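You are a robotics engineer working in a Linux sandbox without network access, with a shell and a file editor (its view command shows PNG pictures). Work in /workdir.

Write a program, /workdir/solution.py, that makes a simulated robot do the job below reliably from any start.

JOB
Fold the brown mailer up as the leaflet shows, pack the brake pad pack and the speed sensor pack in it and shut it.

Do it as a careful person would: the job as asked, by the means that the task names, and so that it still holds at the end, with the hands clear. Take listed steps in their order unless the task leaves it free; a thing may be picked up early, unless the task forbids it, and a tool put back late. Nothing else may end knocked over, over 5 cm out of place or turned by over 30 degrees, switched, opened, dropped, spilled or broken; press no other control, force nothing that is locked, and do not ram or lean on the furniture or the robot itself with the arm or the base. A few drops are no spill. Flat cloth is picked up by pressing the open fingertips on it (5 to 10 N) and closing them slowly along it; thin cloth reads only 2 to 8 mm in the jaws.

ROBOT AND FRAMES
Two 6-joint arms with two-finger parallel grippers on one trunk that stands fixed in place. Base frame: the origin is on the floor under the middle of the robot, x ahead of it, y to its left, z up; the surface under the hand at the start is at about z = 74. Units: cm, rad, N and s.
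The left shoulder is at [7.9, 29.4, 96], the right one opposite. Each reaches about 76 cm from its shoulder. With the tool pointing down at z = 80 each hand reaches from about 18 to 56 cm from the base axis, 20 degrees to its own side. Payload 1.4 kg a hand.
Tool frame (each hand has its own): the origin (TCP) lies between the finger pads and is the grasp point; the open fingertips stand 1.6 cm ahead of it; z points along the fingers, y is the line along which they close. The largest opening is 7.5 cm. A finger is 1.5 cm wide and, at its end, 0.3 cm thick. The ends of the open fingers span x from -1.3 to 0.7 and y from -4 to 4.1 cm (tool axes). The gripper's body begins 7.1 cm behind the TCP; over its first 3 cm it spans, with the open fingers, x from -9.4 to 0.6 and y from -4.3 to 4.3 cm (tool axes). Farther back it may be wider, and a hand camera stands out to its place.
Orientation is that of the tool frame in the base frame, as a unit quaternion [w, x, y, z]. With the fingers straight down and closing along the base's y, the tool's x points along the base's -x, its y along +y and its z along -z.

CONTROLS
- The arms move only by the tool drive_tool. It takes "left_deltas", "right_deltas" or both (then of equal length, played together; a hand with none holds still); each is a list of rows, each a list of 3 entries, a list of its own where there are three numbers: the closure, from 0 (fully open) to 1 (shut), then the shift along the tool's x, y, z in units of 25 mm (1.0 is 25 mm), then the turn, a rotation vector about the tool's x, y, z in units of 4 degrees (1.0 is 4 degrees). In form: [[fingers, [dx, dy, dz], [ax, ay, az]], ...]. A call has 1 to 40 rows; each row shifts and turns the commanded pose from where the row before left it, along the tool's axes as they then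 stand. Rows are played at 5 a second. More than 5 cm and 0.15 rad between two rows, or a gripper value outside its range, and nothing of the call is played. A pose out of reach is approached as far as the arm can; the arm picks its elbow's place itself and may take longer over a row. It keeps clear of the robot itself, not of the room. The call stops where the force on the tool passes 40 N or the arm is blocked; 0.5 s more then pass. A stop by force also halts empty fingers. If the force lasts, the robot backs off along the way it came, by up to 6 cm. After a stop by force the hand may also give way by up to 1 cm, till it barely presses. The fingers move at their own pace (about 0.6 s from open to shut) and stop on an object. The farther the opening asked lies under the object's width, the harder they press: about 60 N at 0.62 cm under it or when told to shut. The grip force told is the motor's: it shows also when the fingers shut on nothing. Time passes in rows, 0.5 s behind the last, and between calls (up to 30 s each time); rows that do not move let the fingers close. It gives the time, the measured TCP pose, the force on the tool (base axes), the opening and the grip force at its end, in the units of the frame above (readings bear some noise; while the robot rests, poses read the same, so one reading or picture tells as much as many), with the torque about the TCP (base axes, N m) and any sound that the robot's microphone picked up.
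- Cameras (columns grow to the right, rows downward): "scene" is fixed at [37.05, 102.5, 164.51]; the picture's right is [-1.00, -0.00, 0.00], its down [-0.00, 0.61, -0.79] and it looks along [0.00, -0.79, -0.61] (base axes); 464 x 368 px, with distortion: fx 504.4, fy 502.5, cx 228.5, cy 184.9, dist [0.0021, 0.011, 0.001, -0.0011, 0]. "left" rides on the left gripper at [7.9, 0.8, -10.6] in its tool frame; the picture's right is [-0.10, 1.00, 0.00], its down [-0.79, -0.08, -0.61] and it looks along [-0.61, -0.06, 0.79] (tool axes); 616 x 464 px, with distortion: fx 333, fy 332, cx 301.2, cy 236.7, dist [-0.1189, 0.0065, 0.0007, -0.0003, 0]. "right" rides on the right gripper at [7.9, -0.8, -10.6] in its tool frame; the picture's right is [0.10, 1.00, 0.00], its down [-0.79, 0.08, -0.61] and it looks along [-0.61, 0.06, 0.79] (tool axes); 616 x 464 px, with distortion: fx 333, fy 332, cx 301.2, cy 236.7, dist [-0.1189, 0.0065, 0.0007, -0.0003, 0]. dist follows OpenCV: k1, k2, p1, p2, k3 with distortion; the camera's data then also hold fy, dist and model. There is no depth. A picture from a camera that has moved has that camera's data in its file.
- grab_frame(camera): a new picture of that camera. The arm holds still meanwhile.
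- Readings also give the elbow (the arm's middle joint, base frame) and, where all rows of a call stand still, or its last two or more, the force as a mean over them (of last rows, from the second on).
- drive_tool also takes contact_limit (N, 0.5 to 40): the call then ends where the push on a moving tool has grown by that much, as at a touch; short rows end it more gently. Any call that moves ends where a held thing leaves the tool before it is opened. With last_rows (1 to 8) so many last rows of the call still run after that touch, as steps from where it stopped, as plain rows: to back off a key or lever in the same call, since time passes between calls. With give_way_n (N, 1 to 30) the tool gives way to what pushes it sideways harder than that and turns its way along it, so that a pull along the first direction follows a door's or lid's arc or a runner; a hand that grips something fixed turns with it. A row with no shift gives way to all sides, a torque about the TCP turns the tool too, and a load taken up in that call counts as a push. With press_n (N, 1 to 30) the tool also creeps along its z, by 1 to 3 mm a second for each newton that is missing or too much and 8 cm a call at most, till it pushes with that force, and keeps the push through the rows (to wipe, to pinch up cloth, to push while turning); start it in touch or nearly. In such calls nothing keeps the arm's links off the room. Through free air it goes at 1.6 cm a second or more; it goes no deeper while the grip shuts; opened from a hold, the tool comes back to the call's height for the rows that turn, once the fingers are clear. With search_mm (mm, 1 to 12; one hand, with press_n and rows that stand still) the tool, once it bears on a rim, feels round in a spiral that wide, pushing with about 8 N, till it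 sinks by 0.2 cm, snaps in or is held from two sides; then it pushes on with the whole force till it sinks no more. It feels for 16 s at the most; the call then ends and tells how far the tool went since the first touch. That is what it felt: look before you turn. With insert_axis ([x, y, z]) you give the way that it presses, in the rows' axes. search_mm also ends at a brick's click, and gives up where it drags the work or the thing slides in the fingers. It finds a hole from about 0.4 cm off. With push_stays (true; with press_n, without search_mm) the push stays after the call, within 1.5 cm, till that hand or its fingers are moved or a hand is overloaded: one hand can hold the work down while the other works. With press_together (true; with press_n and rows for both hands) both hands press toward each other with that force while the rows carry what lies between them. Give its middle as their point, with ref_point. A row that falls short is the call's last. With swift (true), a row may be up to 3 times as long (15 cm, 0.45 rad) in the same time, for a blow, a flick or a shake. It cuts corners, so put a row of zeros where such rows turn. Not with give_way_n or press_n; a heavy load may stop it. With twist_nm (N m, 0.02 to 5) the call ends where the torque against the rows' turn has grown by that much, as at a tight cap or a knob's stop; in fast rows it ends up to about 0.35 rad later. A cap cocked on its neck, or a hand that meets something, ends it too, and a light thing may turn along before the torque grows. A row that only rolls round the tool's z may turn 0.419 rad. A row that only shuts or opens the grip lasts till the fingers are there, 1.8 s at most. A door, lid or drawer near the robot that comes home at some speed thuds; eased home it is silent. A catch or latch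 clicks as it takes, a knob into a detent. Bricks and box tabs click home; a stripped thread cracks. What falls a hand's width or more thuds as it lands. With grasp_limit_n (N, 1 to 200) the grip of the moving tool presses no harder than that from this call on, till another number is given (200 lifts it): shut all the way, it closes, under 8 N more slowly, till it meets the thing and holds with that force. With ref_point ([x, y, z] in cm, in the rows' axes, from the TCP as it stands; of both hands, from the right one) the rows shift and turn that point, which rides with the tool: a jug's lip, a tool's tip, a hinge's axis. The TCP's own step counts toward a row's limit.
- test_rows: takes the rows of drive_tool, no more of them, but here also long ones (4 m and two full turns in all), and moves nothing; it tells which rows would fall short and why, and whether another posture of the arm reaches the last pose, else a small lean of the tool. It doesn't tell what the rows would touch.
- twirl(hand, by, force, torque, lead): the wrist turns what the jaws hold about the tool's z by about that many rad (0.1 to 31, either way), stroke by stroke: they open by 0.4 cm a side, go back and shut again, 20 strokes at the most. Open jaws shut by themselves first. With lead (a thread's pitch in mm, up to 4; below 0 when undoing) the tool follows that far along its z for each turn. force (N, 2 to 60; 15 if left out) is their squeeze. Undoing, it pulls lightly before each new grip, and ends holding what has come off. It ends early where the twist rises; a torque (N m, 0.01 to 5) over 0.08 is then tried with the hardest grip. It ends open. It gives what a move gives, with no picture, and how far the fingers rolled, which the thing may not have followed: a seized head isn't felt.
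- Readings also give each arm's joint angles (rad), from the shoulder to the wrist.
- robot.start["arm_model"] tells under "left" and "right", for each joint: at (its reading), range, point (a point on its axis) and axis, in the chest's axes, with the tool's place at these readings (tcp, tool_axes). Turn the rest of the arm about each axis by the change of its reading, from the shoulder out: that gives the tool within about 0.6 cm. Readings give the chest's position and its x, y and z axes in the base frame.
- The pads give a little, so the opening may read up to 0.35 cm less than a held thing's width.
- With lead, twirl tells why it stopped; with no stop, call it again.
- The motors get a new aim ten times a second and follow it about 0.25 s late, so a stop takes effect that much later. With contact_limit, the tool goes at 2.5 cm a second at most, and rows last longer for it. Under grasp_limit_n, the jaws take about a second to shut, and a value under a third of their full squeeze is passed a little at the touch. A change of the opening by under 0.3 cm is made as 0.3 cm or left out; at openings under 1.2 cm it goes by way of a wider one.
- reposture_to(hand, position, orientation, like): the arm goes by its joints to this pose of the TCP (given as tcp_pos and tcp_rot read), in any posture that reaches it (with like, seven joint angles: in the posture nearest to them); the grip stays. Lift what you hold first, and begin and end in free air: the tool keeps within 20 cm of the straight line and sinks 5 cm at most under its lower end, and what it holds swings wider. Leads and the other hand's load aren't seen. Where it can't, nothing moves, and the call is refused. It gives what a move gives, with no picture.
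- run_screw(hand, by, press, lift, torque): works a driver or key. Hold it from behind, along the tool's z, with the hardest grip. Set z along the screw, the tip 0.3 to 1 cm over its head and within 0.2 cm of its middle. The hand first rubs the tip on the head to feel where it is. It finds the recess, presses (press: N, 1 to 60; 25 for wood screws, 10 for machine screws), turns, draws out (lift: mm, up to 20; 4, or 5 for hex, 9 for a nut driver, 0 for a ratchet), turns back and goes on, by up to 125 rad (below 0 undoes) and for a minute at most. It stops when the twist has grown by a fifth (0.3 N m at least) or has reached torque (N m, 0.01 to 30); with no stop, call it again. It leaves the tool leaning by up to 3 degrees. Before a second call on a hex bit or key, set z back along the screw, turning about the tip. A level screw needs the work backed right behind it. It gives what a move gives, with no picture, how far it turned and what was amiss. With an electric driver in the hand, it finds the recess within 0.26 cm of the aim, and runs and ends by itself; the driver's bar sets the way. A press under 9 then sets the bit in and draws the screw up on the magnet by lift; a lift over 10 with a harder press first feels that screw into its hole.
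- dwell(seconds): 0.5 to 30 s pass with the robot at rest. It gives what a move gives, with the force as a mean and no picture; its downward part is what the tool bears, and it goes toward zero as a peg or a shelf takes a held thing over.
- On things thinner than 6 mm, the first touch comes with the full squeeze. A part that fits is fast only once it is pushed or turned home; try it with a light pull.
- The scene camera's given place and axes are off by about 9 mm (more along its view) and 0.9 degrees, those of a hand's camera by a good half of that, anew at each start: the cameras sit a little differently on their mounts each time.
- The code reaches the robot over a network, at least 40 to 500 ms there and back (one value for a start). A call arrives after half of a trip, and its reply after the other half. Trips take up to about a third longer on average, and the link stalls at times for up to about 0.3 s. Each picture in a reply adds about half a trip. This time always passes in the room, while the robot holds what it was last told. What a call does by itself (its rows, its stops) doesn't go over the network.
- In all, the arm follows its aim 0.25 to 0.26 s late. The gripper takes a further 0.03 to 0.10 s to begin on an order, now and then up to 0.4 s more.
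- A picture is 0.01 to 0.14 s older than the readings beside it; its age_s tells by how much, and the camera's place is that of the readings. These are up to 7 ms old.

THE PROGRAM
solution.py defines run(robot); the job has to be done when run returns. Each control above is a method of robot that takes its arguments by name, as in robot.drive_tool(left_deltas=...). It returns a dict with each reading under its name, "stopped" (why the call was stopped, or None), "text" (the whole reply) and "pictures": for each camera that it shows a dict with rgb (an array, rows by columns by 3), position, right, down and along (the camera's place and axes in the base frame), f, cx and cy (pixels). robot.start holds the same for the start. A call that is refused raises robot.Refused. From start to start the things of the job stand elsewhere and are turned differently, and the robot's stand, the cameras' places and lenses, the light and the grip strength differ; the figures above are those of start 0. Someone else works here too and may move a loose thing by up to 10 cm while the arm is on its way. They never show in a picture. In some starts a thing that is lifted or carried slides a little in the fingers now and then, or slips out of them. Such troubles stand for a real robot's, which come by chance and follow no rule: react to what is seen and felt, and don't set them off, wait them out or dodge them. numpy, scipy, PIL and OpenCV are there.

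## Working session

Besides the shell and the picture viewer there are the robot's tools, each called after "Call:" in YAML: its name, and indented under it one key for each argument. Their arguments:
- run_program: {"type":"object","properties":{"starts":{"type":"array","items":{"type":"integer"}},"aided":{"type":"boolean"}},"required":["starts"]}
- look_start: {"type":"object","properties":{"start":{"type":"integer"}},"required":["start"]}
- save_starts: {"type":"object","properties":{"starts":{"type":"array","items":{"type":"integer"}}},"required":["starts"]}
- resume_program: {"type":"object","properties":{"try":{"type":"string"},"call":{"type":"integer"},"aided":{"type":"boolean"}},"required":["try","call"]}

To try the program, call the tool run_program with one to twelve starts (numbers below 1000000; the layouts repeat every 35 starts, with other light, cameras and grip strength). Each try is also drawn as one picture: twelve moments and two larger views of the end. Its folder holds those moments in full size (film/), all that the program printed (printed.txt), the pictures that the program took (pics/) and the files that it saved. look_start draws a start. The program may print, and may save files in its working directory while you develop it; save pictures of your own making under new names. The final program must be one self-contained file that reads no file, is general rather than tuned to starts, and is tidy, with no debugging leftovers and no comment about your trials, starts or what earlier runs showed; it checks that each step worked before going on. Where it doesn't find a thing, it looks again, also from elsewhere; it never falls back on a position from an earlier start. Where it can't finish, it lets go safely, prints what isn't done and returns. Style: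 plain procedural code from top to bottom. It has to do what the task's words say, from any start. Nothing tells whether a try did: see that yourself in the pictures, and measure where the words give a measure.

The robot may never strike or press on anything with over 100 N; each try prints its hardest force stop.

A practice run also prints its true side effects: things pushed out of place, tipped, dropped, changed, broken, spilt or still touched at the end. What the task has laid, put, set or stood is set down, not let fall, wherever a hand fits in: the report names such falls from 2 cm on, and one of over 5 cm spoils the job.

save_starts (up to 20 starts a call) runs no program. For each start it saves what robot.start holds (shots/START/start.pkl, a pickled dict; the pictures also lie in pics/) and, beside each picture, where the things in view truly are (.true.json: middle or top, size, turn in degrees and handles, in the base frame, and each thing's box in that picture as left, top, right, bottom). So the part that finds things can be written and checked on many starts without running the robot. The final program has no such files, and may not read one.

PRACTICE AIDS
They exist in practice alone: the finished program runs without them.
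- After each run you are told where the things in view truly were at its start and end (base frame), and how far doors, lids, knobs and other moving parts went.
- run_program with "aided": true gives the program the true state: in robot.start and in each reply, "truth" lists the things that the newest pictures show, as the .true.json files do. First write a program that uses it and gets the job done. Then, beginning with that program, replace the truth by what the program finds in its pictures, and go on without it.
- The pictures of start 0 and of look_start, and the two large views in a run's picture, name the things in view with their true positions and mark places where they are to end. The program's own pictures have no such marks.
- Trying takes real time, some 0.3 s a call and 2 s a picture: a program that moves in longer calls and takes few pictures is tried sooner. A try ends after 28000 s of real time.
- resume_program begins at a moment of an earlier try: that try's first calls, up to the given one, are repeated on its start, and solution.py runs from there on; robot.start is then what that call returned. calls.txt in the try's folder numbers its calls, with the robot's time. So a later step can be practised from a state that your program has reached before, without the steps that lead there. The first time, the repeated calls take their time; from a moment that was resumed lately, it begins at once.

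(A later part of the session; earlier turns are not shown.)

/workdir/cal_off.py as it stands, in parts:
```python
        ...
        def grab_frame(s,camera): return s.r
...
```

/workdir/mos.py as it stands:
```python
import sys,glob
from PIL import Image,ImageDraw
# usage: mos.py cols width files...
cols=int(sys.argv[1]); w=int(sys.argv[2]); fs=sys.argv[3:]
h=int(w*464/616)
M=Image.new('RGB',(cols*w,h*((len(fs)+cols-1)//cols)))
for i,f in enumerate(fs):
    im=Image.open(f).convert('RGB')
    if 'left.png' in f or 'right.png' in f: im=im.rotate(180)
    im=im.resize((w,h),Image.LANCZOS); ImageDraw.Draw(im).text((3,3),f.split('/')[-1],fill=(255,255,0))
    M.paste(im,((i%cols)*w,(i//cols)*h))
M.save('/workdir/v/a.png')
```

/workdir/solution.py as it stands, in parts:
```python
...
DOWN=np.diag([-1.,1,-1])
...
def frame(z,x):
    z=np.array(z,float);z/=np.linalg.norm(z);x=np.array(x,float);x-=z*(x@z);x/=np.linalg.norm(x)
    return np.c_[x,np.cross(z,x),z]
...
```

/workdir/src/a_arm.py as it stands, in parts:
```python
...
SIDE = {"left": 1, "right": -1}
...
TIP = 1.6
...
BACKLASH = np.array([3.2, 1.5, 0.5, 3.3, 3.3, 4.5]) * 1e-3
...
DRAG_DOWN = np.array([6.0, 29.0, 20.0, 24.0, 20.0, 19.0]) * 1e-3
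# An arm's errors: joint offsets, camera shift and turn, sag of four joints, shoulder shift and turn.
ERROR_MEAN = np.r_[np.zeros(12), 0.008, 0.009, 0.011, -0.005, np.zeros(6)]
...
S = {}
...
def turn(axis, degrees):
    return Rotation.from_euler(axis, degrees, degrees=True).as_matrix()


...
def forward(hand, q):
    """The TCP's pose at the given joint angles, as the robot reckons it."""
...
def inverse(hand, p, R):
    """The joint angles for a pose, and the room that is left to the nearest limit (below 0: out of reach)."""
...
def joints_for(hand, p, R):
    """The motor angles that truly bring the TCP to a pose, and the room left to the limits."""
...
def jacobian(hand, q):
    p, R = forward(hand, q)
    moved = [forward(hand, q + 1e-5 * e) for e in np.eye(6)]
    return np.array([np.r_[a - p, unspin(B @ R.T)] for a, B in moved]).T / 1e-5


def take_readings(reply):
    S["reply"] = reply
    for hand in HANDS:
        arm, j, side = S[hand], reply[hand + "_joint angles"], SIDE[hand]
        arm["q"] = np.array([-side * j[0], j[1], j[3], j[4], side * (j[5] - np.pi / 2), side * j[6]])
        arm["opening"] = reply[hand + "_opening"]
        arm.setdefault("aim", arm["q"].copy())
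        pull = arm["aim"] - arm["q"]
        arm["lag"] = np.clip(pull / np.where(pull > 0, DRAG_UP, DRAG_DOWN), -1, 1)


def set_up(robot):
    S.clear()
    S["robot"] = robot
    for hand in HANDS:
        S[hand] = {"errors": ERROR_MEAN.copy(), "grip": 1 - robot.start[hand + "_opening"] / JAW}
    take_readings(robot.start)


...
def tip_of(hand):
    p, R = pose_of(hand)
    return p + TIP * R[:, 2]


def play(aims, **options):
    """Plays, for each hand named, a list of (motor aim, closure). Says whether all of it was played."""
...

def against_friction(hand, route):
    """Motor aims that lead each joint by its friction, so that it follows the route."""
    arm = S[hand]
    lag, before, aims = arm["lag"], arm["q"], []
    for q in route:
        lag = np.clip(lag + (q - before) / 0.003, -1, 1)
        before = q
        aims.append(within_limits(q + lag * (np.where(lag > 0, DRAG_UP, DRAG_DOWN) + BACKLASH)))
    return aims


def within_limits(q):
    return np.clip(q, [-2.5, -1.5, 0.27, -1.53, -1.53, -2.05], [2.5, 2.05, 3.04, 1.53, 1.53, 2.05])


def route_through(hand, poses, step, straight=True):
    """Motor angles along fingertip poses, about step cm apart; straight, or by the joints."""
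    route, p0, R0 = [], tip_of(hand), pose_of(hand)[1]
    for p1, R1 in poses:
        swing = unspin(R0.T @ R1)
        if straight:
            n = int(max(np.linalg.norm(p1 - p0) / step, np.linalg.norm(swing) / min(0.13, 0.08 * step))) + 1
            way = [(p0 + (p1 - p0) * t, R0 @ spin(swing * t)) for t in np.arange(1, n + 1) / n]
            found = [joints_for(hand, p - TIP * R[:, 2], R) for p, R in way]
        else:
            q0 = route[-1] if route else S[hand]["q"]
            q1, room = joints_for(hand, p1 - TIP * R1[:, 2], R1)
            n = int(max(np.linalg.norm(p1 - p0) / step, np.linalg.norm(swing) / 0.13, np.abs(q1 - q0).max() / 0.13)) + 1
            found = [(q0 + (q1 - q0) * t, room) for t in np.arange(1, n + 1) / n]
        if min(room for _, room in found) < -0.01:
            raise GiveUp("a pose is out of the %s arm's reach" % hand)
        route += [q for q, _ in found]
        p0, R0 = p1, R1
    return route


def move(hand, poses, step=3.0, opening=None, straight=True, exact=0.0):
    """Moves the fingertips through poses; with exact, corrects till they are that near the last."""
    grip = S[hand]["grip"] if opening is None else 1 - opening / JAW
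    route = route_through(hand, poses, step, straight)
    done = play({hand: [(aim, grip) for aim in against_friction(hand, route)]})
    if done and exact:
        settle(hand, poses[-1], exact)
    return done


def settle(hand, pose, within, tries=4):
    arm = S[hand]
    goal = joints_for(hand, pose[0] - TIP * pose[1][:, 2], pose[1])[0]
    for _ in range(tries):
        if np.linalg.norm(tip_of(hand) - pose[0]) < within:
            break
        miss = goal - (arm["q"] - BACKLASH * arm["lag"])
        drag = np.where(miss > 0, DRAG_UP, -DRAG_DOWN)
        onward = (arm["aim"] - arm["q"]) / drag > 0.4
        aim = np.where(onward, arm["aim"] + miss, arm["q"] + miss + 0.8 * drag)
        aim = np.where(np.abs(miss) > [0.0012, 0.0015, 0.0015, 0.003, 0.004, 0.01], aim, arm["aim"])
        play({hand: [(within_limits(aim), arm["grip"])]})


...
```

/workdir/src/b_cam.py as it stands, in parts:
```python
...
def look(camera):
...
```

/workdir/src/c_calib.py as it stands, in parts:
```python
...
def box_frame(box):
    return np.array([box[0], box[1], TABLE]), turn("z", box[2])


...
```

```bash
cd /workdir; cat > src/x_dev.py <<'EOF'


import pickle, time
np.set_printoptions(precision=2, suppress=True, linewidth=200)
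def truth(tag='', cam='scene'):
    r=S['robot'].grab_frame(camera=cam); T={t['name'].replace('brown mailer ','').replace('brown mailer','base'):t for t in r.get('truth',[])}
    ab=lambda n:''.join(w[0] for w in n.split()).upper()
    if 'base' in T: print('  TRUTH',tag,T['base']['centre'],T['base']['yaw'],T['base']['tilt'],' '.join('%s=%.0f'%(ab(n),T[n]['now']) for n in sorted(T) if abs(T[n].get('now',0))>0.5))
    return T
def P(x,y,z):
    o,B=box_frame(S['box']); return o+B@np.array([x,y,z],float)
def F(z,x): return box_frame(S['box'])[1]@frame(z,x)
def rep(h,tag=''):
    o,B=box_frame(S['box']); a=S[h]
    print(tag,h[0],'t%.0f'%S['reply']['t'],'tip',B.T@(tip_of(h)-o),'pull',((a['aim']-a['q'])*1e3).round().astype(int),'F',B.T@S['reply'][h+'_wrist_force'],'op',a['opening'],[l for l in S['reply']['text'].split('\n') if 'sound' in l or 'heard' in l or 'click' in l] or '')
def load(n):
    S['box'],e=pickle.load(open('/workdir/cal%d.pkl'%n,'rb'))
    for h in HANDS: S[h]['errors']=e[h]
def lean(deg,toward): 
    a=np.radians(deg);b=np.radians(toward); return np.array([np.sin(a)*np.cos(b),np.sin(a)*np.sin(b),-np.cos(a)])
EOF
cat > mk.sh <<'EOF'
cd /workdir; cat src/[a-w]_*.py src/x_dev.py ${1:-exp.py} > solution.py
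EOF
cat > exp.py <<'EOF'
def run(robot):
    set_up(robot); load(0)
    R=turn('z',45)@turn('y',-25)@DOWN
    move('right',[(P(2,2.5,4),R)],opening=0,straight=False,exact=.15); rep('right')
    for z in (1.5,1,.6,.3,0,-.3,-.6,-1.0,-1.5): move('right',[(P(2,2.5,z),R)]); rep('right',z)
    R=F(lean(28,90),[1,0,0])
    move('left',[(P(4,-12,4),R)],opening=0,straight=False,exact=.15); rep('left')
    for z in (1,.6,.3,0,-.3): move('left',[(P(4,-12,z),R)]); rep('left',z)
    look('left')
    for y in (-11.6,-11.2,-10.8): move('left',[(P(4,y,.1),R)]); rep('left',y)
    truth(); look('left')
    for a in (5,10,20,40,60,80):
        r=5.0;b=np.radians(a)
        move('left',[(P(4,-5.65-r*np.cos(b),.1+r*np.sin(b)),R)],step=.5); rep('left',a); truth()
    look('left')
    move('left',[(P(4,-14,8),R)]); truth()
    robot.dwell(seconds=10); truth()
EOF
sh mk.sh
```

```text
(no output)
```

Call:
run_program:
  starts: [0]
  aided: true

```text
start 0: the program ran to its end; ended at 47 s after 47 calls; force stops 0; side effects: mailer is still touched; picture: runs/008_start0/film.png
truly, at the start (base frame, cm): brown mailer middle [40.3, 8.5, 74.1], turned 168.0 degrees; brake pad pack middle [36.1, 30.3, 74.8], turned 172.0 degrees; brown mailer inside top [40.3, 8.1, 74.3], turned 168.0 degrees; speed sensor pack middle [41.0, -34.0, 74.8], turned -33.0 degrees; brown mailer lid middle [36.9, -8.1, 74.1], turned to -0.0 degrees (shut 90.0, open 0.0); brown mailer right lid wing middle [26.8, -6.1, 74.1], turned to 0.0 degrees (shut 90.0, open 0.0); brown mailer tuck flap middle [35.3, -16.0, 74.1], turned to -0.0 degrees (shut 90.0, open 0.0); brown mailer back wall middle [38.6, 0.1, 74.1], turned to -0.0 degrees (shut 90.0, open 0.0); brown mailer right front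 ear middle [30.8, 19.0, 74.1], turned to -0.0 degrees (shut 90.0, open 0.0); brown mailer right back ear middle [27.4, 2.5, 74.1], turned to 0.0 degrees (shut 90.0, open 0.0); brown mailer front wall middle [42.1, 16.8, 74.1], turned to 0.0 degrees (shut 90.0, open 0.0); brown mailer left lid wing middle [47.0, -10.3, 74.1], turned to 0.0 degrees (shut 90.0, open 0.0); brown mailer right outer wall middle [28.3, 10.9, 74.1], turned to -0.0 degrees (shut 90.0, open 0.0); brown mailer right wall top middle [25.2, 11.6, 74.1], turned to -0.0 degrees (shut 90.0, open 0.0); brown mailer right inner wall middle [22.1, 12.2, 74.1], turned to 0.0 degrees (shut 90.0, open 0.0); brown mailer left back ear middle [49.9, -2.1, 74.1], turned to 0.0 degrees (shut 90.0, open 0.0)
truly, at the end (base frame, cm): brown mailer middle [40.5, 8.7, 74.1], turned 168.0 degrees; brake pad pack middle [36.1, 30.3, 74.8], turned 172.0 degrees; brown mailer inside top [40.4, 8.3, 74.3], turned 168.0 degrees; speed sensor pack middle [41.0, -34.0, 74.8], turned -33.0 degrees; brown mailer back wall middle [38.8, 0.3, 74.1], turned to 0.0 degrees (shut 90.0, open 0.0); brown mailer right outer wall middle [28.5, 11.2, 74.1], turned to 0.0 degrees (shut 90.0, open 0.0); brown mailer right back ear middle [27.6, 2.8, 74.2], turned to 0.0 degrees (shut 90.0, open 0.0); brown mailer front wall middle [42.3, 17.0, 74.1], turned to 0.0 degrees (shut 90.0, open 0.0); brown mailer right wall top middle [25.4, 11.8, 74.2], turned to -0.0 degrees (shut 90.0, open 0.0); brown mailer right front ear middle [31.0, 19.3, 74.2], turned to 0.0 degrees (shut 90.0, open 0.0); brown mailer lid middle [37.1, -7.9, 74.2], turned to -0.0 degrees (shut 90.0, open 0.0); brown mailer left outer wall middle [52.5, 6.2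, 74.1], turned to 0.0 degrees (shut 90.0, open 0.0); brown mailer left back ear middle [50.1, -1.9, 74.2], turned to 0.0 degrees (shut 90.0, open 0.0); brown mailer right lid wing middle [27.0, -5.9, 74.2], turned to 0.0 degrees (shut 90.0, open 0.0); brown mailer right inner wall middle [22.3, 12.5, 74.2], turned to -0.0 degrees (shut 90.0, open 0.0); brown mailer left front ear middle [53.5, 14.6, 74.2], turned to 0.0 degrees (shut 90.0, open 0.0)
truly, parts that move: brown mailer lid turns from 90 (shut) to 0 (open) degrees: -0 at the start, -0 to -0 on the way, -0 at the end; brown mailer right lid wing turns from 90 (shut) to 0 (open) degrees: 0 at the start, 0 to 0 on the way, 0 at the end; brown mailer tuck flap turns from 90 (shut) to 0 (open) degrees: -0 at the start, -0 to -0 on the way, -0 at the end; brown mailer back wall turns from 90 (shut) to 0 (open) degrees: -0 at the start, -0 to -0 on the way, 0 at the end; brown mailer right front ear turns from 90 (shut) to 0 (open) degrees: -0 at the start, -0 to -0 on the way, 0 at the end; brown mailer right back ear turns from 90 (shut) to 0 (open) degrees: 0 at the start, 0 to 0 on the way, 0 at the end; brown mailer front wall turns from 90 (shut) to 0 (open) degrees: 0 at the start, 0 to 0 on the way, 0 at the end; brown mailer left lid wing turns from 90 (shut) to 0 (open) degrees: 0 at the start, 0 to 0 on the way, 0 at the end
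p 0.0 
1 r t7 tip [1.73 2.31 1.32] pull [  9  26  19 -24  -8  14] F [-0.86 -0.27  4.4 ] op 0.0 
0.6 r t8 tip [1.7  2.25 0.93] pull [  8  25  22 -24 -11  -8] F [-0.8   0.97  4.4 ] op 0.0 
0.3 r t9 tip [1.78 2.32 0.7 ] pull [  6  31  12 -19  -2 -17] F [-1.2  -0.13  4.2 ] op 0.0 
0 r t10 tip [1.84 2.16 0.64] pull [  5  36  10 -11  -6  18] F [2.   2.83 5.8 ] op 0.0 
-0.3 r t10 tip [1.8  2.27 0.54] pull [ -1  41  15 -30  -8 -22] F [1.43 2.62 7.6 ] op 0.0 
-0.6 r t11 tip [1.75 2.25 0.56] pull [  1  48  16 -36  17 -15] F [2.21 4.91 8.7 ] op 0.0 
-1.0 r t12 tip [1.77 2.23 0.56] pull [  2  57  18 -47  15  -9] F [ 3.72  5.   10.2 ] op 0.0 
-1.5 r t13 tip [1.7  2.15 0.54] pull [  3  67  20 -55  12   5] F [ 3.4   4.53 12.2 ] op 0.0 
 l t18 tip [  4.18 -12.21   3.97] pull [  9 -22  12  22 -20 -13] F [-7.3 -0.7 -2.5] op 0.0 
1 l t19 tip [  4.4  -11.92   0.91] pull [ -3  16  15 -39 -18  20] F [-0.31  0.55  4.  ] op 0.0 
0.6 l t20 tip [  3.93 -11.97   0.56] pull [ -2  20  14 -22  19 -10] F [1.12 1.03 3.6 ] op 0.0 
0.3 l t21 tip [  4.22 -12.     0.1 ] pull [ -4  15  16 -30  17 -13] F [1.5  1.21 3.2 ] op 0.0 
0 l t22 tip [  4.07 -12.1   -0.  ] pull [  2   3  16 -31 -20  24] F [-1.01 -1.11  1.5 ] op 0.0 
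-0.3 l t23 tip [  3.9  -11.96  -0.11] pull [  0  29  13 -25 -20  15] F [ 0.17 -1.39  6.2 ] op 0.0 
-11.6 l t24 tip [  4.01 -11.76  -0.04] pull [ -9 -34  15  15  -9  19] F [-7.83 -3.76 -4.4 ] op 0.0 
-11.2 l t25 tip [  4.12 -11.76  -0.02] pull [-20 -33  16 -30 -25  29] F [-7.63 -5.85 -3.5 ] op 0.0 
-10.8 l t26 tip [  4.06 -11.76  -0.03] pull [-27 -32  17 -32 -33  33] F [-7.87 -7.74 -3.4 ] op 0.0 
  TRUTH  [40.5, 8.6, 74.1] 168.0 0 
5 l t27 tip [  4.3  -10.45   0.46] pull [ -3 -27   4  15 -20  19] F [-4.97 -1.67 -4.  ] op 0.0 
  TRUTH  [40.5, 8.6, 74.1] 168.0 0 
10 l t29 tip [  4.   -10.35   0.84] pull [  8 -35 -20  26   9  -3] F [-0.29  0.45 -4.7 ] op 0.0 
  TRUTH  [40.5, 8.6, 74.1] 168.0 0 
20 l t30 tip [  3.81 -10.45   1.87] pull [ -7 -26 -19  27  16  -4] F [-0.56 -1.33 -4.4 ] op 0.0 
  TRUTH  [40.5, 8.6, 74.1] 168.0 0 
40 l t31 tip [ 3.87 -9.32  3.33] pull [ -3 -29  -7  26 -20  13] F [-2.31 -1.77 -4.2 ] op 0.0 
  TRUTH  [40.5, 8.6, 74.1] 168.0 0 
60 l t33 tip [ 4.22 -8.22  4.36] pull [ -9 -28   6  22 -15  17] F [-8.43 -2.75 -3.8 ] op 0.0 
  TRUTH  [40.5, 8.6, 74.1] 168.0 0 
80 l t35 tip [ 4.04 -6.61  4.88] pull [ -9 -34   9 -23 -13  21] F [-8.04 -2.17 -2.8 ] op 0.0 
  TRUTH  [40.5, 8.6, 74.1] 168.0 0 
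  TRUTH  [40.5, 8.7, 74.1] 168.0 0 
  TRUTH  [40.5, 8.7, 74.1] 168.0 0
```

```bash
cd /workdir; d=$(ls -d runs/* | tail -1); head -20 $d/printed.txt; python3 mos.py 3 616 $(ls $d/pics/*left.png | tail -3)
```

```text
 r t6 tip [1.98 2.84 3.86] pull [ -4  25 -20 -22 -13 -10] F [6.29 9.06 2.4 ] op 0.0 
1.5 r t6 tip [1.91 2.62 1.52] pull [  9  22  18 -34  -3   7] F [-1.77 -1.36  3.2 ] op 0.0 
1 r t7 tip [1.73 2.31 1.32] pull [  9  26  19 -24  -8  14] F [-0.86 -0.27  4.4 ] op 0.0 
0.6 r t8 tip [1.7  2.25 0.93] pull [  8  25  22 -24 -11  -8] F [-0.8   0.97  4.4 ] op 0.0 
0.3 r t9 tip [1.78 2.32 0.7 ] pull [  6  31  12 -19  -2 -17] F [-1.2  -0.13  4.2 ] op 0.0 
0 r t10 tip [1.84 2.16 0.64] pull [  5  36  10 -11  -6  18] F [2.   2.83 5.8 ] op 0.0 
-0.3 r t10 tip [1.8  2.27 0.54] pull [ -1  41  15 -30  -8 -22] F [1.43 2.62 7.6 ] op 0.0 
-0.6 r t11 tip [1.75 2.25 0.56] pull [  1  48  16 -36  17 -15] F [2.21 4.91 8.7 ] op 0.0 
-1.0 r t12 tip [1.77 2.23 0.56] pull [  2  57  18 -47  15  -9] F [ 3.72  5.   10.2 ] op 0.0 
-1.5 r t13 tip [1.7  2.15 0.54] pull [  3  67  20 -55  12   5] F [ 3.4   4.53 12.2 ] op 0.0 
 l t18 tip [  4.18 -12.21   3.97] pull [  9 -22  12  22 -20 -13] F [-7.3 -0.7 -2.5] op 0.0 
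1 l t19 tip [  4.4  -11.92   0.91] pull [ -3  16  15 -39 -18  20] F [-0.31  0.55  4.  ] op 0.0 
0.6 l t20 tip [  3.93 -11.97   0.56] pull [ -2  20  14 -22  19 -10] F [1.12 1.03 3.6 ] op 0.0 
0.3 l t21 tip [  4.22 -12.     0.1 ] pull [ -4  15  16 -30  17 -13] F [1.5  1.21 3.2 ] op 0.0 
0 l t22 tip [  4.07 -12.1   -0.  ] pull [  2   3  16 -31 -20  24] F [-1.01 -1.11  1.5 ] op 0.0 
-0.3 l t23 tip [  3.9  -11.96  -0.11] pull [  0  29  13 -25 -20  15] F [ 0.17 -1.39  6.2 ] op 0.0 
-11.6 l t24 tip [  4.01 -11.76  -0.04] pull [ -9 -34  15  15  -9  19] F [-7.83 -3.76 -4.4 ] op 0.0 
-11.2 l t25 tip [  4.12 -11.76  -0.02] pull [-20 -33  16 -30 -25  29] F [-7.63 -5.85 -3.5 ] op 0.0 
-10.8 l t26 tip [  4.06 -11.76  -0.03] pull [-27 -32  17 -32 -33  33] F [-7.87 -7.74 -3.4 ] op 0.0 
  TRUTH  [40.5, 8.6, 74.1] 168.0 0 
```

View /workdir/v/a.png

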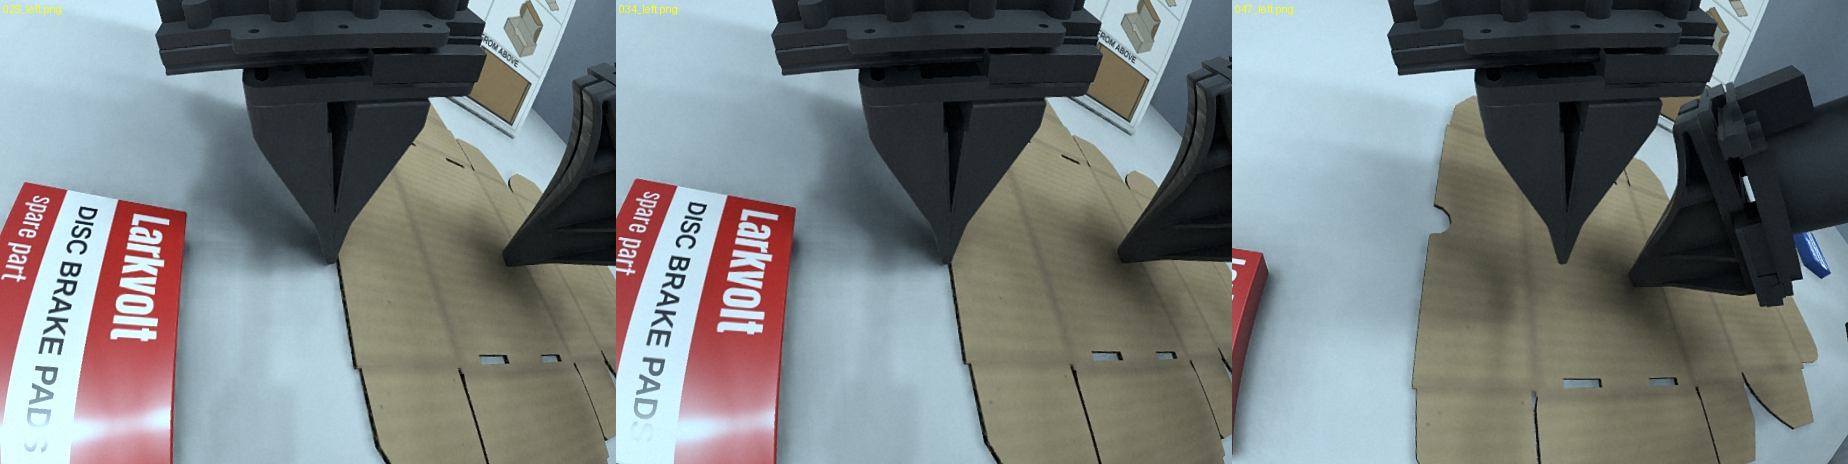

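```bash
cd /workdir; cat > kp.py <<'EOF'
import pickle
exec(open('src/a_arm.py').read())
np.set_printoptions(precision=2,suppress=True,linewidth=200)
for f in ('runs/007_start0/data.pkl','runs/007_start10/data.pkl'):
  D=pickle.load(open(f,'rb'));A=[];Y=[];Js=[]
  for h,c,st in D:
    j=st[h+'_joint angles'];s=SIDE[h];q=np.array([-s*j[0],j[1],j[3],j[4],s*(j[5]-np.pi/2),s*j[6]])
    J=jacobian(h,q);J[:3]/=100;Js.append(J);A.append(inverse(h,*c)[0]-q);Y.append(np.r_[st[h+'_wrist_force'],st[h+'_ft_torque']])
  A=np.array(A);Y=np.array(Y);Js=np.array(Js)
  T=-np.einsum('nij,ni->nj',Js,Y)
  print(np.linalg.lstsq(A,T,rcond=None)[0].T, (T-A@np.linalg.lstsq(A,T,rcond=None)[0]).std(0),T.std(0))
  def m1(x): return np.array([-np.linalg.solve(J[:3]@J[:3].T+x[6]**2*np.eye(3),J[:3]@(x[:6]*a)) for J,a in zip(Js,A)])
  r=least_squares(lambda x:(m1(x)-Y[:,:3]).ravel(),[80,80,80,10,10,10,.02]);print('pos only',r.x,r.fun.std(),Y.std(0))
EOF
python3 kp.py
```

```text
[[ 33.35  -4.25   6.63   3.79   1.11   6.  ]
 [ -7.64  14.62  52.82   0.72   2.13  -3.37]
 [-13.22 -30.73  88.98   0.57   9.23  -3.25]
 [ -4.31 -34.93  51.02   4.52   5.44  -2.1 ]
 [ 10.79  -1.24   4.84   2.28   5.84  -0.55]
 [  1.87  -0.96   0.72  -0.57   0.97   5.76]] [0.62 0.54 0.98 0.62 0.26 0.19] [0.68 1.09 2.27 1.58 0.3  0.22]
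pos only [ 42.86  48.77 180.   -14.33   7.83  62.67  -0.17] 2.581416142138066 [5.58 4.63 2.49 0.12 0.12 0.08]
[[ 29.79   1.87  -3.97  -2.59  -0.81  -4.35]
 [ -3.7   10.11  59.26   3.02  10.27  -1.88]
 [ -6.85 -39.84  94.14   6.77  14.36  -2.75]
 [ -2.51 -42.45  55.9    9.85  11.42  -1.96]
 [ 11.04   1.53  -0.62  -0.85   5.09  -3.65]
 [ -1.51  -1.41   1.54   1.29   1.55   5.44]] [0.52 0.58 1.02 0.76 0.21 0.19] [0.57 1.06 2.25 1.68 0.26 0.23]
pos only [ 75.42  51.7  103.66   5.74   8.77  10.81  -0.  ] 3.206096516047754 [5.58 4.81 2.22 0.12 0.12 0.09]
```

```bash
cd /workdir; cat >> kp.py <<'EOF'
  def m2(x):
    Wt=np.diag(np.exp(np.r_[0,0,0,x[7],x[7],x[7]]))
    return np.array([-np.linalg.solve(J@Wt@J.T+np.diag([x[8]**2]*3+[x[6]**2]*3),J@Wt@(x[:6]*a)) for J,a in zip(Js,A)])
  r=least_squares(lambda x:((m2(x)-Y)*[1,1,1,30,30,30]).ravel(),[80,80,80,10,10,10,1,0,.02],loss='soft_l1');print('full',r.x,r.fun.reshape(-1,6).std(0))
EOF
python3 kp.py | grep full
```

```text
full [ 29.17  48.38 158.98  77.92  69.8   52.97   2.22  -0.9   -0.19] [3.61 2.9  1.65 1.56 1.93 1.47]
full [ 24061.16     13.29   8087.22  37914.    38524.71  29686.14    121.27      0.65 -16436.77] [5.58 4.81 2.22 1.35 1.25 1.14]
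```

```bash
cd /workdir; cat > exp.py <<'EOF'
def run(robot):
    set_up(robot); load(0)
    R=turn('z',45)@turn('y',-25)@DOWN
    move('right',[(P(-2,4.5,4),R)],opening=0,straight=False,exact=.15)
    move('right',[(P(-2,4.5,.7),R)],exact=.15)
    move('right',[(P(-2,4.5,-2),R)]); rep('right')
    for tilt,pen in ((15,1.2),(30,1.2),(42,1.2),(15,2.5),(30,2.5)):
        R=F(lean(tilt,90),[1,0,0]); sy=np.sign(R[:,1]@(P(0,1,0)-P(0,0,0))); o=R[:,1]*sy*3.75
        move('left',[(P(5,-12.3,3)+o,R)],opening=7.5,straight=False,exact=.15)
        move('left',[(P(5,-12.0,.6)+o,R)],exact=.15)
        move('left',[(P(5,-12.0,-.2)+o,R)]); print(tilt,pen,P(0,0,0)*0+box_frame(S['box'])[1].T@(tip_of('left')-o-P(0,0,0)))
        move('left',[(P(5,-11.4+pen,-.1)+o,R)],step=.5); print(box_frame(S['box'])[1].T@(tip_of('left')-o-P(0,0,0))); rep('left')
        look('left')
        for a in (10,25):
            r=5.7-pen;b=np.radians(a)
            move('left',[(P(5,-5.65-5.7*np.cos(b)+pen,5.7*np.sin(b))+o,R)],step=.3); print(box_frame(S['box'])[1].T@(tip_of('left')-o-P(0,0,0))); T=truth()
        look('left')
        move('left',[(P(5,-13,3)+o,R)]); T=truth('released')
        if T['front wall']['now']>3: break
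EOF
sh mk.sh
```

```text
(no output)
```

Call:
run_program:
  starts: [0]
  aided: true

```text
start 0: the program ran to its end; ended at 98 s after 104 calls; force stops 0; side effects: mailer is still touched; picture: runs/009_start0/film.png
truly, at the start (base frame, cm): brown mailer middle [40.3, 8.5, 74.1], turned 168.0 degrees; brake pad pack middle [36.1, 30.3, 74.8], turned 172.0 degrees; brown mailer inside top [40.3, 8.1, 74.3], turned 168.0 degrees; speed sensor pack middle [41.0, -34.0, 74.8], turned -33.0 degrees; brown mailer lid middle [36.9, -8.1, 74.1], turned to -0.0 degrees (shut 90.0, open 0.0); brown mailer right lid wing middle [26.8, -6.1, 74.1], turned to 0.0 degrees (shut 90.0, open 0.0); brown mailer tuck flap middle [35.3, -16.0, 74.1], turned to -0.0 degrees (shut 90.0, open 0.0); brown mailer back wall middle [38.6, 0.1, 74.1], turned to -0.0 degrees (shut 90.0, open 0.0); brown mailer right front ear middle [30.8, 19.0, 74.1], turned to -0.0 degrees (shut 90.0, open 0.0); brown mailer right back ear middle [27.4, 2.5, 74.1], turned to 0.0 degrees (shut 90.0, open 0.0); brown mailer front wall middle [42.1, 16.8, 74.1], turned to 0.0 degrees (shut 90.0, open 0.0); brown mailer left lid wing middle [47.0, -10.3, 74.1], turned to 0.0 degrees (shut 90.0, open 0.0); brown mailer right outer wall middle [28.3, 10.9, 74.1], turned to -0.0 degrees (shut 90.0, open 0.0); brown mailer right wall top middle [25.2, 11.6, 74.1], turned to -0.0 degrees (shut 90.0, open 0.0); brown mailer right inner wall middle [22.1, 12.2, 74.1], turned to 0.0 degrees (shut 90.0, open 0.0); brown mailer left back ear middle [49.9, -2.1, 74.1], turned to 0.0 degrees (shut 90.0, open 0.0)
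truly, at the end (base frame, cm): brown mailer middle [40.8, 8.9, 74.1], turned 169.0 degrees; brake pad pack middle [36.1, 30.3, 74.8], turned 172.0 degrees; brown mailer inside top [40.8, 8.5, 74.3], turned 169.0 degrees; speed sensor pack middle [41.0, -34.0, 74.8], turned -33.0 degrees; brown mailer back wall middle [39.2, 0.5, 74.2], turned to 0.0 degrees (shut 90.0, open 0.0); brown mailer front wall middle [42.4, 17.3, 74.2], turned to 1.3 degrees (shut 90.0, open 0.0); brown mailer right front ear middle [31.1, 19.3, 74.2], turned to -0.0 degrees (shut 90.0, open 0.0); brown mailer left back ear middle [50.5, -1.5, 74.2], turned to 0.0 degrees (shut 90.0, open 0.0); brown mailer left outer wall middle [52.9, 6.6, 74.2], turned to 0.0 degrees (shut 90.0, open 0.0); brown mailer lid middle [37.7, -7.7, 74.2], turned to -0.0 degrees (shut 90.0, open 0.0); brown mailer right back ear middle [28.0, 2.8, 74.2], turned to 0.0 degrees (shut 90.0, open 0.0); brown mailer right outer wall middle [28.8, 11.2, 74.2], turned to 0.0 degrees (shut 90.0, open 0.0); brown mailer left wall top middle [56.1, 6.0, 74.2], turned to -0.0 degrees (shut 90.0, open 0.0); brown mailer left lid wing middle [47.8, -9.8, 74.2], turned to 0.0 degrees (shut 90.0, open 0.0); brown mailer right wall top middle [25.6, 11.8, 74.2], turned to -0.0 degrees (shut 90.0, open 0.0); brown mailer left front ear middle [53.7, 15.0, 74.2], turned to 0.0 degrees (shut 90.0, open 0.0)
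truly, parts that move: brown mailer lid turns from 90 (shut) to 0 (open) degrees: -0 at the start, -0 to -0 on the way, -0 at the end; brown mailer right lid wing turns from 90 (shut) to 0 (open) degrees: 0 at the start, 0 to 0 on the way, -0 at the end; brown mailer tuck flap turns from 90 (shut) to 0 (open) degrees: -0 at the start, -0 to -0 on the way, -0 at the end; brown mailer back wall turns from 90 (shut) to 0 (open) degrees: -0 at the start, -0 to 0.6 on the way, 0 at the end; brown mailer right front ear turns from 90 (shut) to 0 (open) degrees: -0 at the start, -0 to -0 on the way, -0 at the end; brown mailer right back ear turns from 90 (shut) to 0 (open) degrees: 0 at the start, 0 to 0 on the way, 0 at the end; brown mailer front wall turns from 90 (shut) to 0 (open) degrees: 0 at the start, 0 to 5.4 on the way, 1.3 at the end; brown mailer left lid wing turns from 90 (shut) to 0 (open) degrees: 0 at the start, 0 to 0 on the way, 0 at the end
 r t7 tip [-2.32  3.97  0.46] pull [  2  72  31 -70  -2   3] F [ 3.31  5.53 18.3 ] op 0.0 
15 1.2 [  5.02 -11.92  -0.06]
[  4.91 -11.57  -0.21]
 l t17 tip [ 4.91 -7.94  0.76] pull [-22 -20  20 -38 -50  32] F [-8.19 -5.05 -0.3 ] op 7.5 
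[  4.95 -11.54   0.47]
  TRUTH  [40.6, 8.7, 74.2] 168.0 1 BW=1 FW=5
[ 5.11 -9.56  2.25]
  TRUTH  [40.6, 8.7, 74.1] 168.0 0 
  TRUTH released [40.6, 8.7, 74.1] 168.0 0 
30 1.2 [  4.83 -12.05   0.12]
[  4.72 -11.61  -0.09]
 l t35 tip [ 4.72 -8.36  1.78] pull [-29  -8  21 -34 -58  28] F [-7.54 -8.39  1.4 ] op 7.5 
[  5.38 -10.06   0.97]
  TRUTH  [40.6, 8.8, 74.1] 168.0 0 FW=1
[ 4.73 -9.68  2.53]
  TRUTH  [40.7, 8.8, 74.1] 168.0 0 FW=1
  TRUTH released [40.7, 8.8, 74.1] 168.0 0 FW=1
42 1.2 [  4.94 -12.16   0.04]
[  4.66 -11.6   -0.01]
 l t52 tip [ 4.66 -8.81  2.5 ] pull [-31 -11  11 -21 -57  25] F [-6.67 -9.74 -0.6 ] op 7.5 
[  5.17 -10.1    1.  ]
  TRUTH  [40.7, 8.8, 74.1] 169.0 0 
[ 4.68 -9.72  2.53]
  TRUTH  [40.7, 8.8, 74.1] 169.0 0 
  TRUTH released [40.7, 8.8, 74.1] 169.0 0 
15 2.5 [  5.36 -11.98  -0.09]
[  5.26 -11.64  -0.42]
 l t70 tip [ 5.26 -8.02  0.55] pull [-35  25 -23 -46 -74  40] F [ 8.92 -7.14  4.7 ] op 7.5 
[  5.34 -11.58   0.2 ]
  TRUTH  [40.7, 8.9, 74.2] 169.0 0 FW=5
[ 5.65 -9.59  1.56]
  TRUTH  [40.8, 8.9, 74.1] 169.0 0 
  TRUTH released [40.8, 8.9, 74.1] 169.0 0 
30 2.5 [  5.4  -11.86   0.04]
[  5.29 -11.54  -0.26]
 l t90 tip [ 5.29 -8.29  1.61] pull [ -41  -18   18  -62 -109   43] F [ -7.58 -10.33   0.5 ] op 7.5 
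[  5.34 -11.5   -0.15]
  TRUTH  [40.8, 8.9, 74.1] 169.0 0 FW=2
[ 5.   -8.32  2.53]
  TRUTH  [40.8, 8.9, 74.1] 169.0 0 FW=1
  TRUTH released [40.8, 8.9, 74.1] 169.0 0 FW=1
```

```bash
cd /workdir; python3 - <<'EOF'
s=open('src/a_arm.py').read()
s=s.replace('''# An arm's errors''','''STIFFNESS = np.array([80.0, 80.0, 80.0, 10.0, 10.0, 10.0])
# An arm's errors''')
s=s.replace('''        pull = arm["aim"] - arm["q"]
''','''        pull = arm["aim"] - arm["q"] - effort(hand, arm["q"], arm["force"])
''')
s=s.replace('''S[hand] = {"errors": ERROR_MEAN.copy(),''','''S[hand] = {"errors": ERROR_MEAN.copy(), "force": np.zeros(3), "finger": 0.0,''')
s=s.replace('''def take_readings''','''def effort(hand, q, force):
    """How far the motors have to aim beyond q for the fingertip to push with a force."""
    if not np.any(force):
        return np.zeros(6)
    moment = np.cross(forward(hand, q)[1] @ contact_point(hand), force)
    return jacobian(hand, q).T @ np.r_[force, moment] / 100 / STIFFNESS


def contact_point(hand):
    return np.array([0.0, S[hand]["finger"], TIP])


def take_readings''')
s=s.replace('''    return p + TIP * R[:, 2]
''','''    return p + R @ contact_point(hand)
''')
s=s.replace('joints_for(hand, p - TIP * R[:, 2], R)','joints_for(hand, p - R @ contact_point(hand), R)').replace('joints_for(hand, p1 - TIP * R1[:, 2], R1)','joints_for(hand, p1 - R1 @ contact_point(hand), R1)').replace('pose[0] - TIP * pose[1][:, 2]','pose[0] - pose[1] @ contact_point(hand)')
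s=s.replace('''def against_friction(hand, route):''','''def against_friction(hand, route, forces):''')
s=s.replace('''    for q in route:
''','''    for q, force in zip(route, forces):
''')
s=s.replace('''+ BACKLASH)))
    return aims''','''+ BACKLASH) + effort(hand, q, force)))
    arm["force"] = forces[-1]
    return aims''')
s=s.replace('straight=True, exact=0.0):','straight=True, exact=0.0, force=(0, 0, 0)):')
s=s.replace('''    done = play({hand: [(aim, grip) for aim in against_friction(hand, route)]})''','''    forces = np.linspace(S[hand]["force"], force, len(route) + 1)[1:]
    done = play({hand: [(aim, grip) for aim in against_friction(hand, route, forces)]})''')
s=s.replace('''        onward = (arm["aim"] - arm["q"]) / drag > 0.4
        aim = np.where(onward, arm["aim"] + miss, arm["q"] + miss + 0.8 * drag)''','''        rest = arm["q"] + effort(hand, arm["q"], arm["force"])
        aim = np.where((arm["aim"] - rest) / drag > 0.4, arm["aim"] + miss, rest + miss + 0.8 * drag)''')
s+='''

def push(hand, force, rows=3):
    """Pushes with the fingertip where it stands."""
    arm, force = S[hand], np.asarray(force, float)
    aim = within_limits(arm["q"] + effort(hand, arm["q"], force))
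    arm["force"] = force
    play({hand: [(a, arm["grip"]) for a in np.linspace(arm["aim"], aim, rows + 1)[1:]]})
'''
open('src/a_arm.py','w').write(s)
EOF
cat >> src/x_dev.py <<'EOF'
def V(x,y,z): return box_frame(S['box'])[1]@np.array([x,y,z],float)
EOF
cat > exp.py <<'EOF'
def run(robot):
    set_up(robot); load(0)
    R=turn('z',45)@turn('y',-25)@DOWN
    move('right',[(P(-3,1,4),R)],opening=0,straight=False,exact=.15)
    move('right',[(P(-3,1,.7),R)],exact=.15)
    move('right',[(P(-3,1,.2),R)]); push('right',[0,0,-16]); rep('right')
    for tilt,N in ((6,4),(6,9),(15,4),(15,9)):
        R=F(lean(tilt,90),[1,0,0]); S['left']['finger']=-3.75*np.sign(R[:,1]@V(0,1,0))
        move('left',[(P(6,-12.3,3),R)],opening=7.5,straight=False,exact=.15)
        move('left',[(P(6,-12.0,.6),R)],exact=.15)
        move('left',[(P(6,-12.0,-.1),R)]); print(tilt,N); push('left',V(0,N,-1.5));rep('left')
        p0=box_frame(S['box'])[1].T@(tip_of('left')-P(0,0,0))
        for a in (3,6,9,13,20,30):
            b=np.radians(a)
            move('left',[(P(p0[0],p0[1]+5.7*(1-np.cos(b)),5.7*np.sin(b)),F(lean(tilt,90),[1,0,0]))],step=.3,force=V(0,N*np.cos(b),-N*np.sin(b)+.5)); rep('left',a); T=truth()
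            if T['front wall']['now']<1 and a>5: break
        look('left')
        move('left',[(P(6,-13,3),R)]); T=truth('released')
        if T['front wall']['now']>3: break
EOF
sh mk.sh; cat > last.sh <<'EOF'
ls -d /workdir/runs/* | tail -1
EOF
```

```text
(no output)
```

Call:
run_program:
  starts: [0]
  aided: true

```text
start 0: the program ran to its end; ended at 63 s after 75 calls; force stops 3, the hardest at 44 N; side effects: mailer front is still touched; picture: runs/010_start0/film.png
truly, at the start (base frame, cm): brown mailer middle [40.3, 8.5, 74.1], turned 168.0 degrees; brake pad pack middle [36.1, 30.3, 74.8], turned 172.0 degrees; brown mailer inside top [40.3, 8.1, 74.3], turned 168.0 degrees; speed sensor pack middle [41.0, -34.0, 74.8], turned -33.0 degrees; brown mailer lid middle [36.9, -8.1, 74.1], turned to -0.0 degrees (shut 90.0, open 0.0); brown mailer right lid wing middle [26.8, -6.1, 74.1], turned to 0.0 degrees (shut 90.0, open 0.0); brown mailer tuck flap middle [35.3, -16.0, 74.1], turned to -0.0 degrees (shut 90.0, open 0.0); brown mailer back wall middle [38.6, 0.1, 74.1], turned to -0.0 degrees (shut 90.0, open 0.0); brown mailer right front ear middle [30.8, 19.0, 74.1], turned to -0.0 degrees (shut 90.0, open 0.0); brown mailer right back ear middle [27.4, 2.5, 74.1], turned to 0.0 degrees (shut 90.0, open 0.0); brown mailer front wall middle [42.1, 16.8, 74.1], turned to 0.0 degrees (shut 90.0, open 0.0); brown mailer left lid wing middle [47.0, -10.3, 74.1], turned to 0.0 degrees (shut 90.0, open 0.0); brown mailer right outer wall middle [28.3, 10.9, 74.1], turned to -0.0 degrees (shut 90.0, open 0.0); brown mailer right wall top middle [25.2, 11.6, 74.1], turned to -0.0 degrees (shut 90.0, open 0.0); brown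 mailer right inner wall middle [22.1, 12.2, 74.1], turned to 0.0 degrees (shut 90.0, open 0.0); brown mailer left back ear middle [49.9, -2.1, 74.1], turned to 0.0 degrees (shut 90.0, open 0.0)
truly, at the end (base frame, cm): brown mailer middle [40.5, 4.2, 74.2], turned 172.0 degrees; brake pad pack middle [36.1, 30.3, 74.8], turned 172.0 degrees; brown mailer inside top [40.4, 3.8, 74.3], turned 172.0 degrees; speed sensor pack middle [41.0, -34.0, 74.8], turned -33.0 degrees; brown mailer right front ear middle [30.3, 14.1, 74.2], turned to 0.1 degrees (shut 90.0, open 0.0); brown mailer front wall middle [41.7, 12.6, 74.2], turned to 0.0 degrees (shut 90.0, open 0.0); brown mailer left outer wall middle [52.6, 2.5, 74.2], turned to 0.0 degrees (shut 90.0, open 0.0); brown mailer back wall middle [39.3, -4.3, 74.2], turned to -0.0 degrees (shut 90.0, open 0.0); brown mailer right outer wall middle [28.4, 5.9, 74.2], turned to 0.0 degrees (shut 90.0, open 0.0); brown mailer left front ear middle [53.0, 10.9, 74.2], turned to 0.0 degrees (shut 90.0, open 0.0); brown mailer left wall top middle [55.8, 2.0, 74.2], turned to 0.0 degrees (shut 90.0, open 0.0); brown mailer left back ear middle [50.7, -5.8, 74.2], turned to 0.0 degrees (shut 90.0, open 0.0); brown mailer right wall top middle [25.2, 6.4, 74.2], turned to -0.0 degrees (shut 90.0, open 0.0); brown mailer right inner wall middle [22.0, 6.8, 74.2], turned to 0.0 degrees (shut 90.0, open 0.0); brown mailer left inner wall middle [59.0, 1.6, 74.2], turned to -0.0 degrees (shut 90.0, open 0.0); brown mailer right back ear middle [27.9, -2.5, 74.2], turned to 0.0 degrees (shut 90.0, open 0.0)
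truly, parts that move: brown mailer lid turns from 90 (shut) to 0 (open) degrees: -0 at the start, -0 to -0 on the way, 0 at the end; brown mailer right lid wing turns from 90 (shut) to 0 (open) degrees: 0 at the start, 0 to 0 on the way, 0 at the end; brown mailer tuck flap turns from 90 (shut) to 0 (open) degrees: -0 at the start, -0 to -0 on the way, -0 at the end; brown mailer back wall turns from 90 (shut) to 0 (open) degrees: -0 at the start, -0 to -0 on the way, -0 at the end; brown mailer right front ear turns from 90 (shut) to 0 (open) degrees: -0 at the start, -0 to 0.1 on the way, 0.1 at the end; brown mailer right back ear turns from 90 (shut) to 0 (open) degrees: 0 at the start, 0 to 0 on the way, 0 at the end; brown mailer front wall turns from 90 (shut) to 0 (open) degrees: 0 at the start, -0.1 to 0.1 on the way, 0 at the end; brown mailer left lid wing turns from 90 (shut) to 0 (open) degrees: 0 at the start, 0 to 0 on the way, 0 at the end
(the readings are from after the stop) (hand on the other arm); the commanded pose is now the measured one []
STOP stopped in row 1 (left hand): the force on the tool passed its limit at 40 N (the readings are from after the stop) (hand on the other arm); the commanded pose is now the measured one []
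6 9
 l t28 tip [ 3.27 -7.59  4.46] pull [-18  13   0 -22 -59  11] F [ 0.64 -4.36  2.8 ] op 7.47 
STOP None ['left hand out of reach, approached as far as the arm can: row 1 (row 1: the arm would meet the other arm; short by 0.8 cm and 0.017 rad)']
3 l t29 tip [ 3.6  -6.66  4.35] pull [0 0 0 0 0 0] F [ 7.74 -7.87  3.4 ] op 7.47 
  TRUTH  [40.8, 7.4, 74.1] 167.0 0 
STOP None ['left hand out of reach, approached as far as the arm can: row 1 (row 1: the arm would meet the other arm; short by 4.0 cm and 0.122 rad)']
6 l t30 tip [ 3.72 -6.42  4.28] pull [0 0 0 0 0 0] F [ 6.98 -7.1   2.9 ] op 7.47 
  TRUTH  [40.9, 7.4, 74.1] 167.0 0 
  TRUTH released [40.9, 7.3, 74.1] 167.0 0 
15 4
 l t44 tip [ 5.74 -8.09 -0.03] pull [ 27  -3  16 -22 -16   8] F [ 7.25 -4.3   5.2 ] op 7.5 
STOP None ['left hand out of reach, approached as far as the arm can: row 1 (row 1: the arm would meet the other arm; short by 0.3 cm and 0.0 rad)']
3 l t45 tip [ 5.93 -7.51  0.02] pull [0 0 0 0 0 0] F [ -0.91 -11.07   2.2 ] op 7.44 
  TRUTH  [40.7, 4.9, 74.1] 171.0 0 
STOP None ['left hand out of reach, approached as far as the arm can: row 1 (row 1: the arm would meet the other arm; short by 2.1 cm and 0.07 rad)']
6 l t46 tip [ 5.99 -7.36  0.02] pull [0 0 0 0 0 0] F [-0.31 -9.43  0.9 ] op 7.44 
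  TRUTH  [40.7, 4.8, 74.1] 171.0 0 
  TRUTH released [40.7, 4.8, 74.2] 171.0 0 
15 9
 l t60 tip [ 5.08 -7.73  0.03] pull [  1   2   2  -4 -96  15] F [  4.91 -11.17   4.5 ] op 7.47 
STOP None ['left hand out of reach, approached as far as the arm can: row 1 (row 1: the arm would meet the other arm; short by 1.3 cm and 0.017 rad)']
3 l t60 tip [ 5.28 -7.07  0.03] pull [0 0 0 0 0 0] F [  2.72 -13.53   3.  ] op 7.44 
  TRUTH  [40.6, 4.6, 74.2] 171.0 0 
STOP None ['left hand out of reach, approached as far as the arm can: row 1 (row 1: the arm would meet the other arm; short by 4.0 cm and 0.122 rad)']
6 l t61 tip [ 5.36 -6.79  0.07] pull [0 0 0 0 0 0] F [  2.33 -13.1    0.9 ] op 7.44 
  TRUTH  [40.6, 4.5, 74.2] 171.0 0 
STOP None ['left hand out of reach, approached as far as the arm can: row 1 (row 1: the arm would meet the other arm; short by 1.9 cm and 0.035 rad)']
  TRUTH released [40.5, 4.2, 74.1] 172.0 0
```

```bash
cd /workdir; sed -i "s/turn('y',-25)@DOWN/turn('y',-45)@DOWN/; s/P(-3,1,/P(-1,4,/g; s/P(-1,4,.7)/P(-1,4,1)/" exp.py; sed -i "s/print(\"STOP\", reply\[\"stopped\"\], \[l for l in reply\[\"text\"\].split(\"\\\\n\") if \"reach\" in l\])/print('STOP', (reply['stopped'] or '')[-120:], [l[-90:] for l in reply['text'].split('\\\\n') if 'reach' in l])/" src/a_arm.py; grep -n STOP src/a_arm.py; sh mk.sh
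```

```text
181:            print('STOP', (reply['stopped'] or '')[-120:], [l[-90:] for l in reply['text'].split('\n') if 'reach' in l])
```

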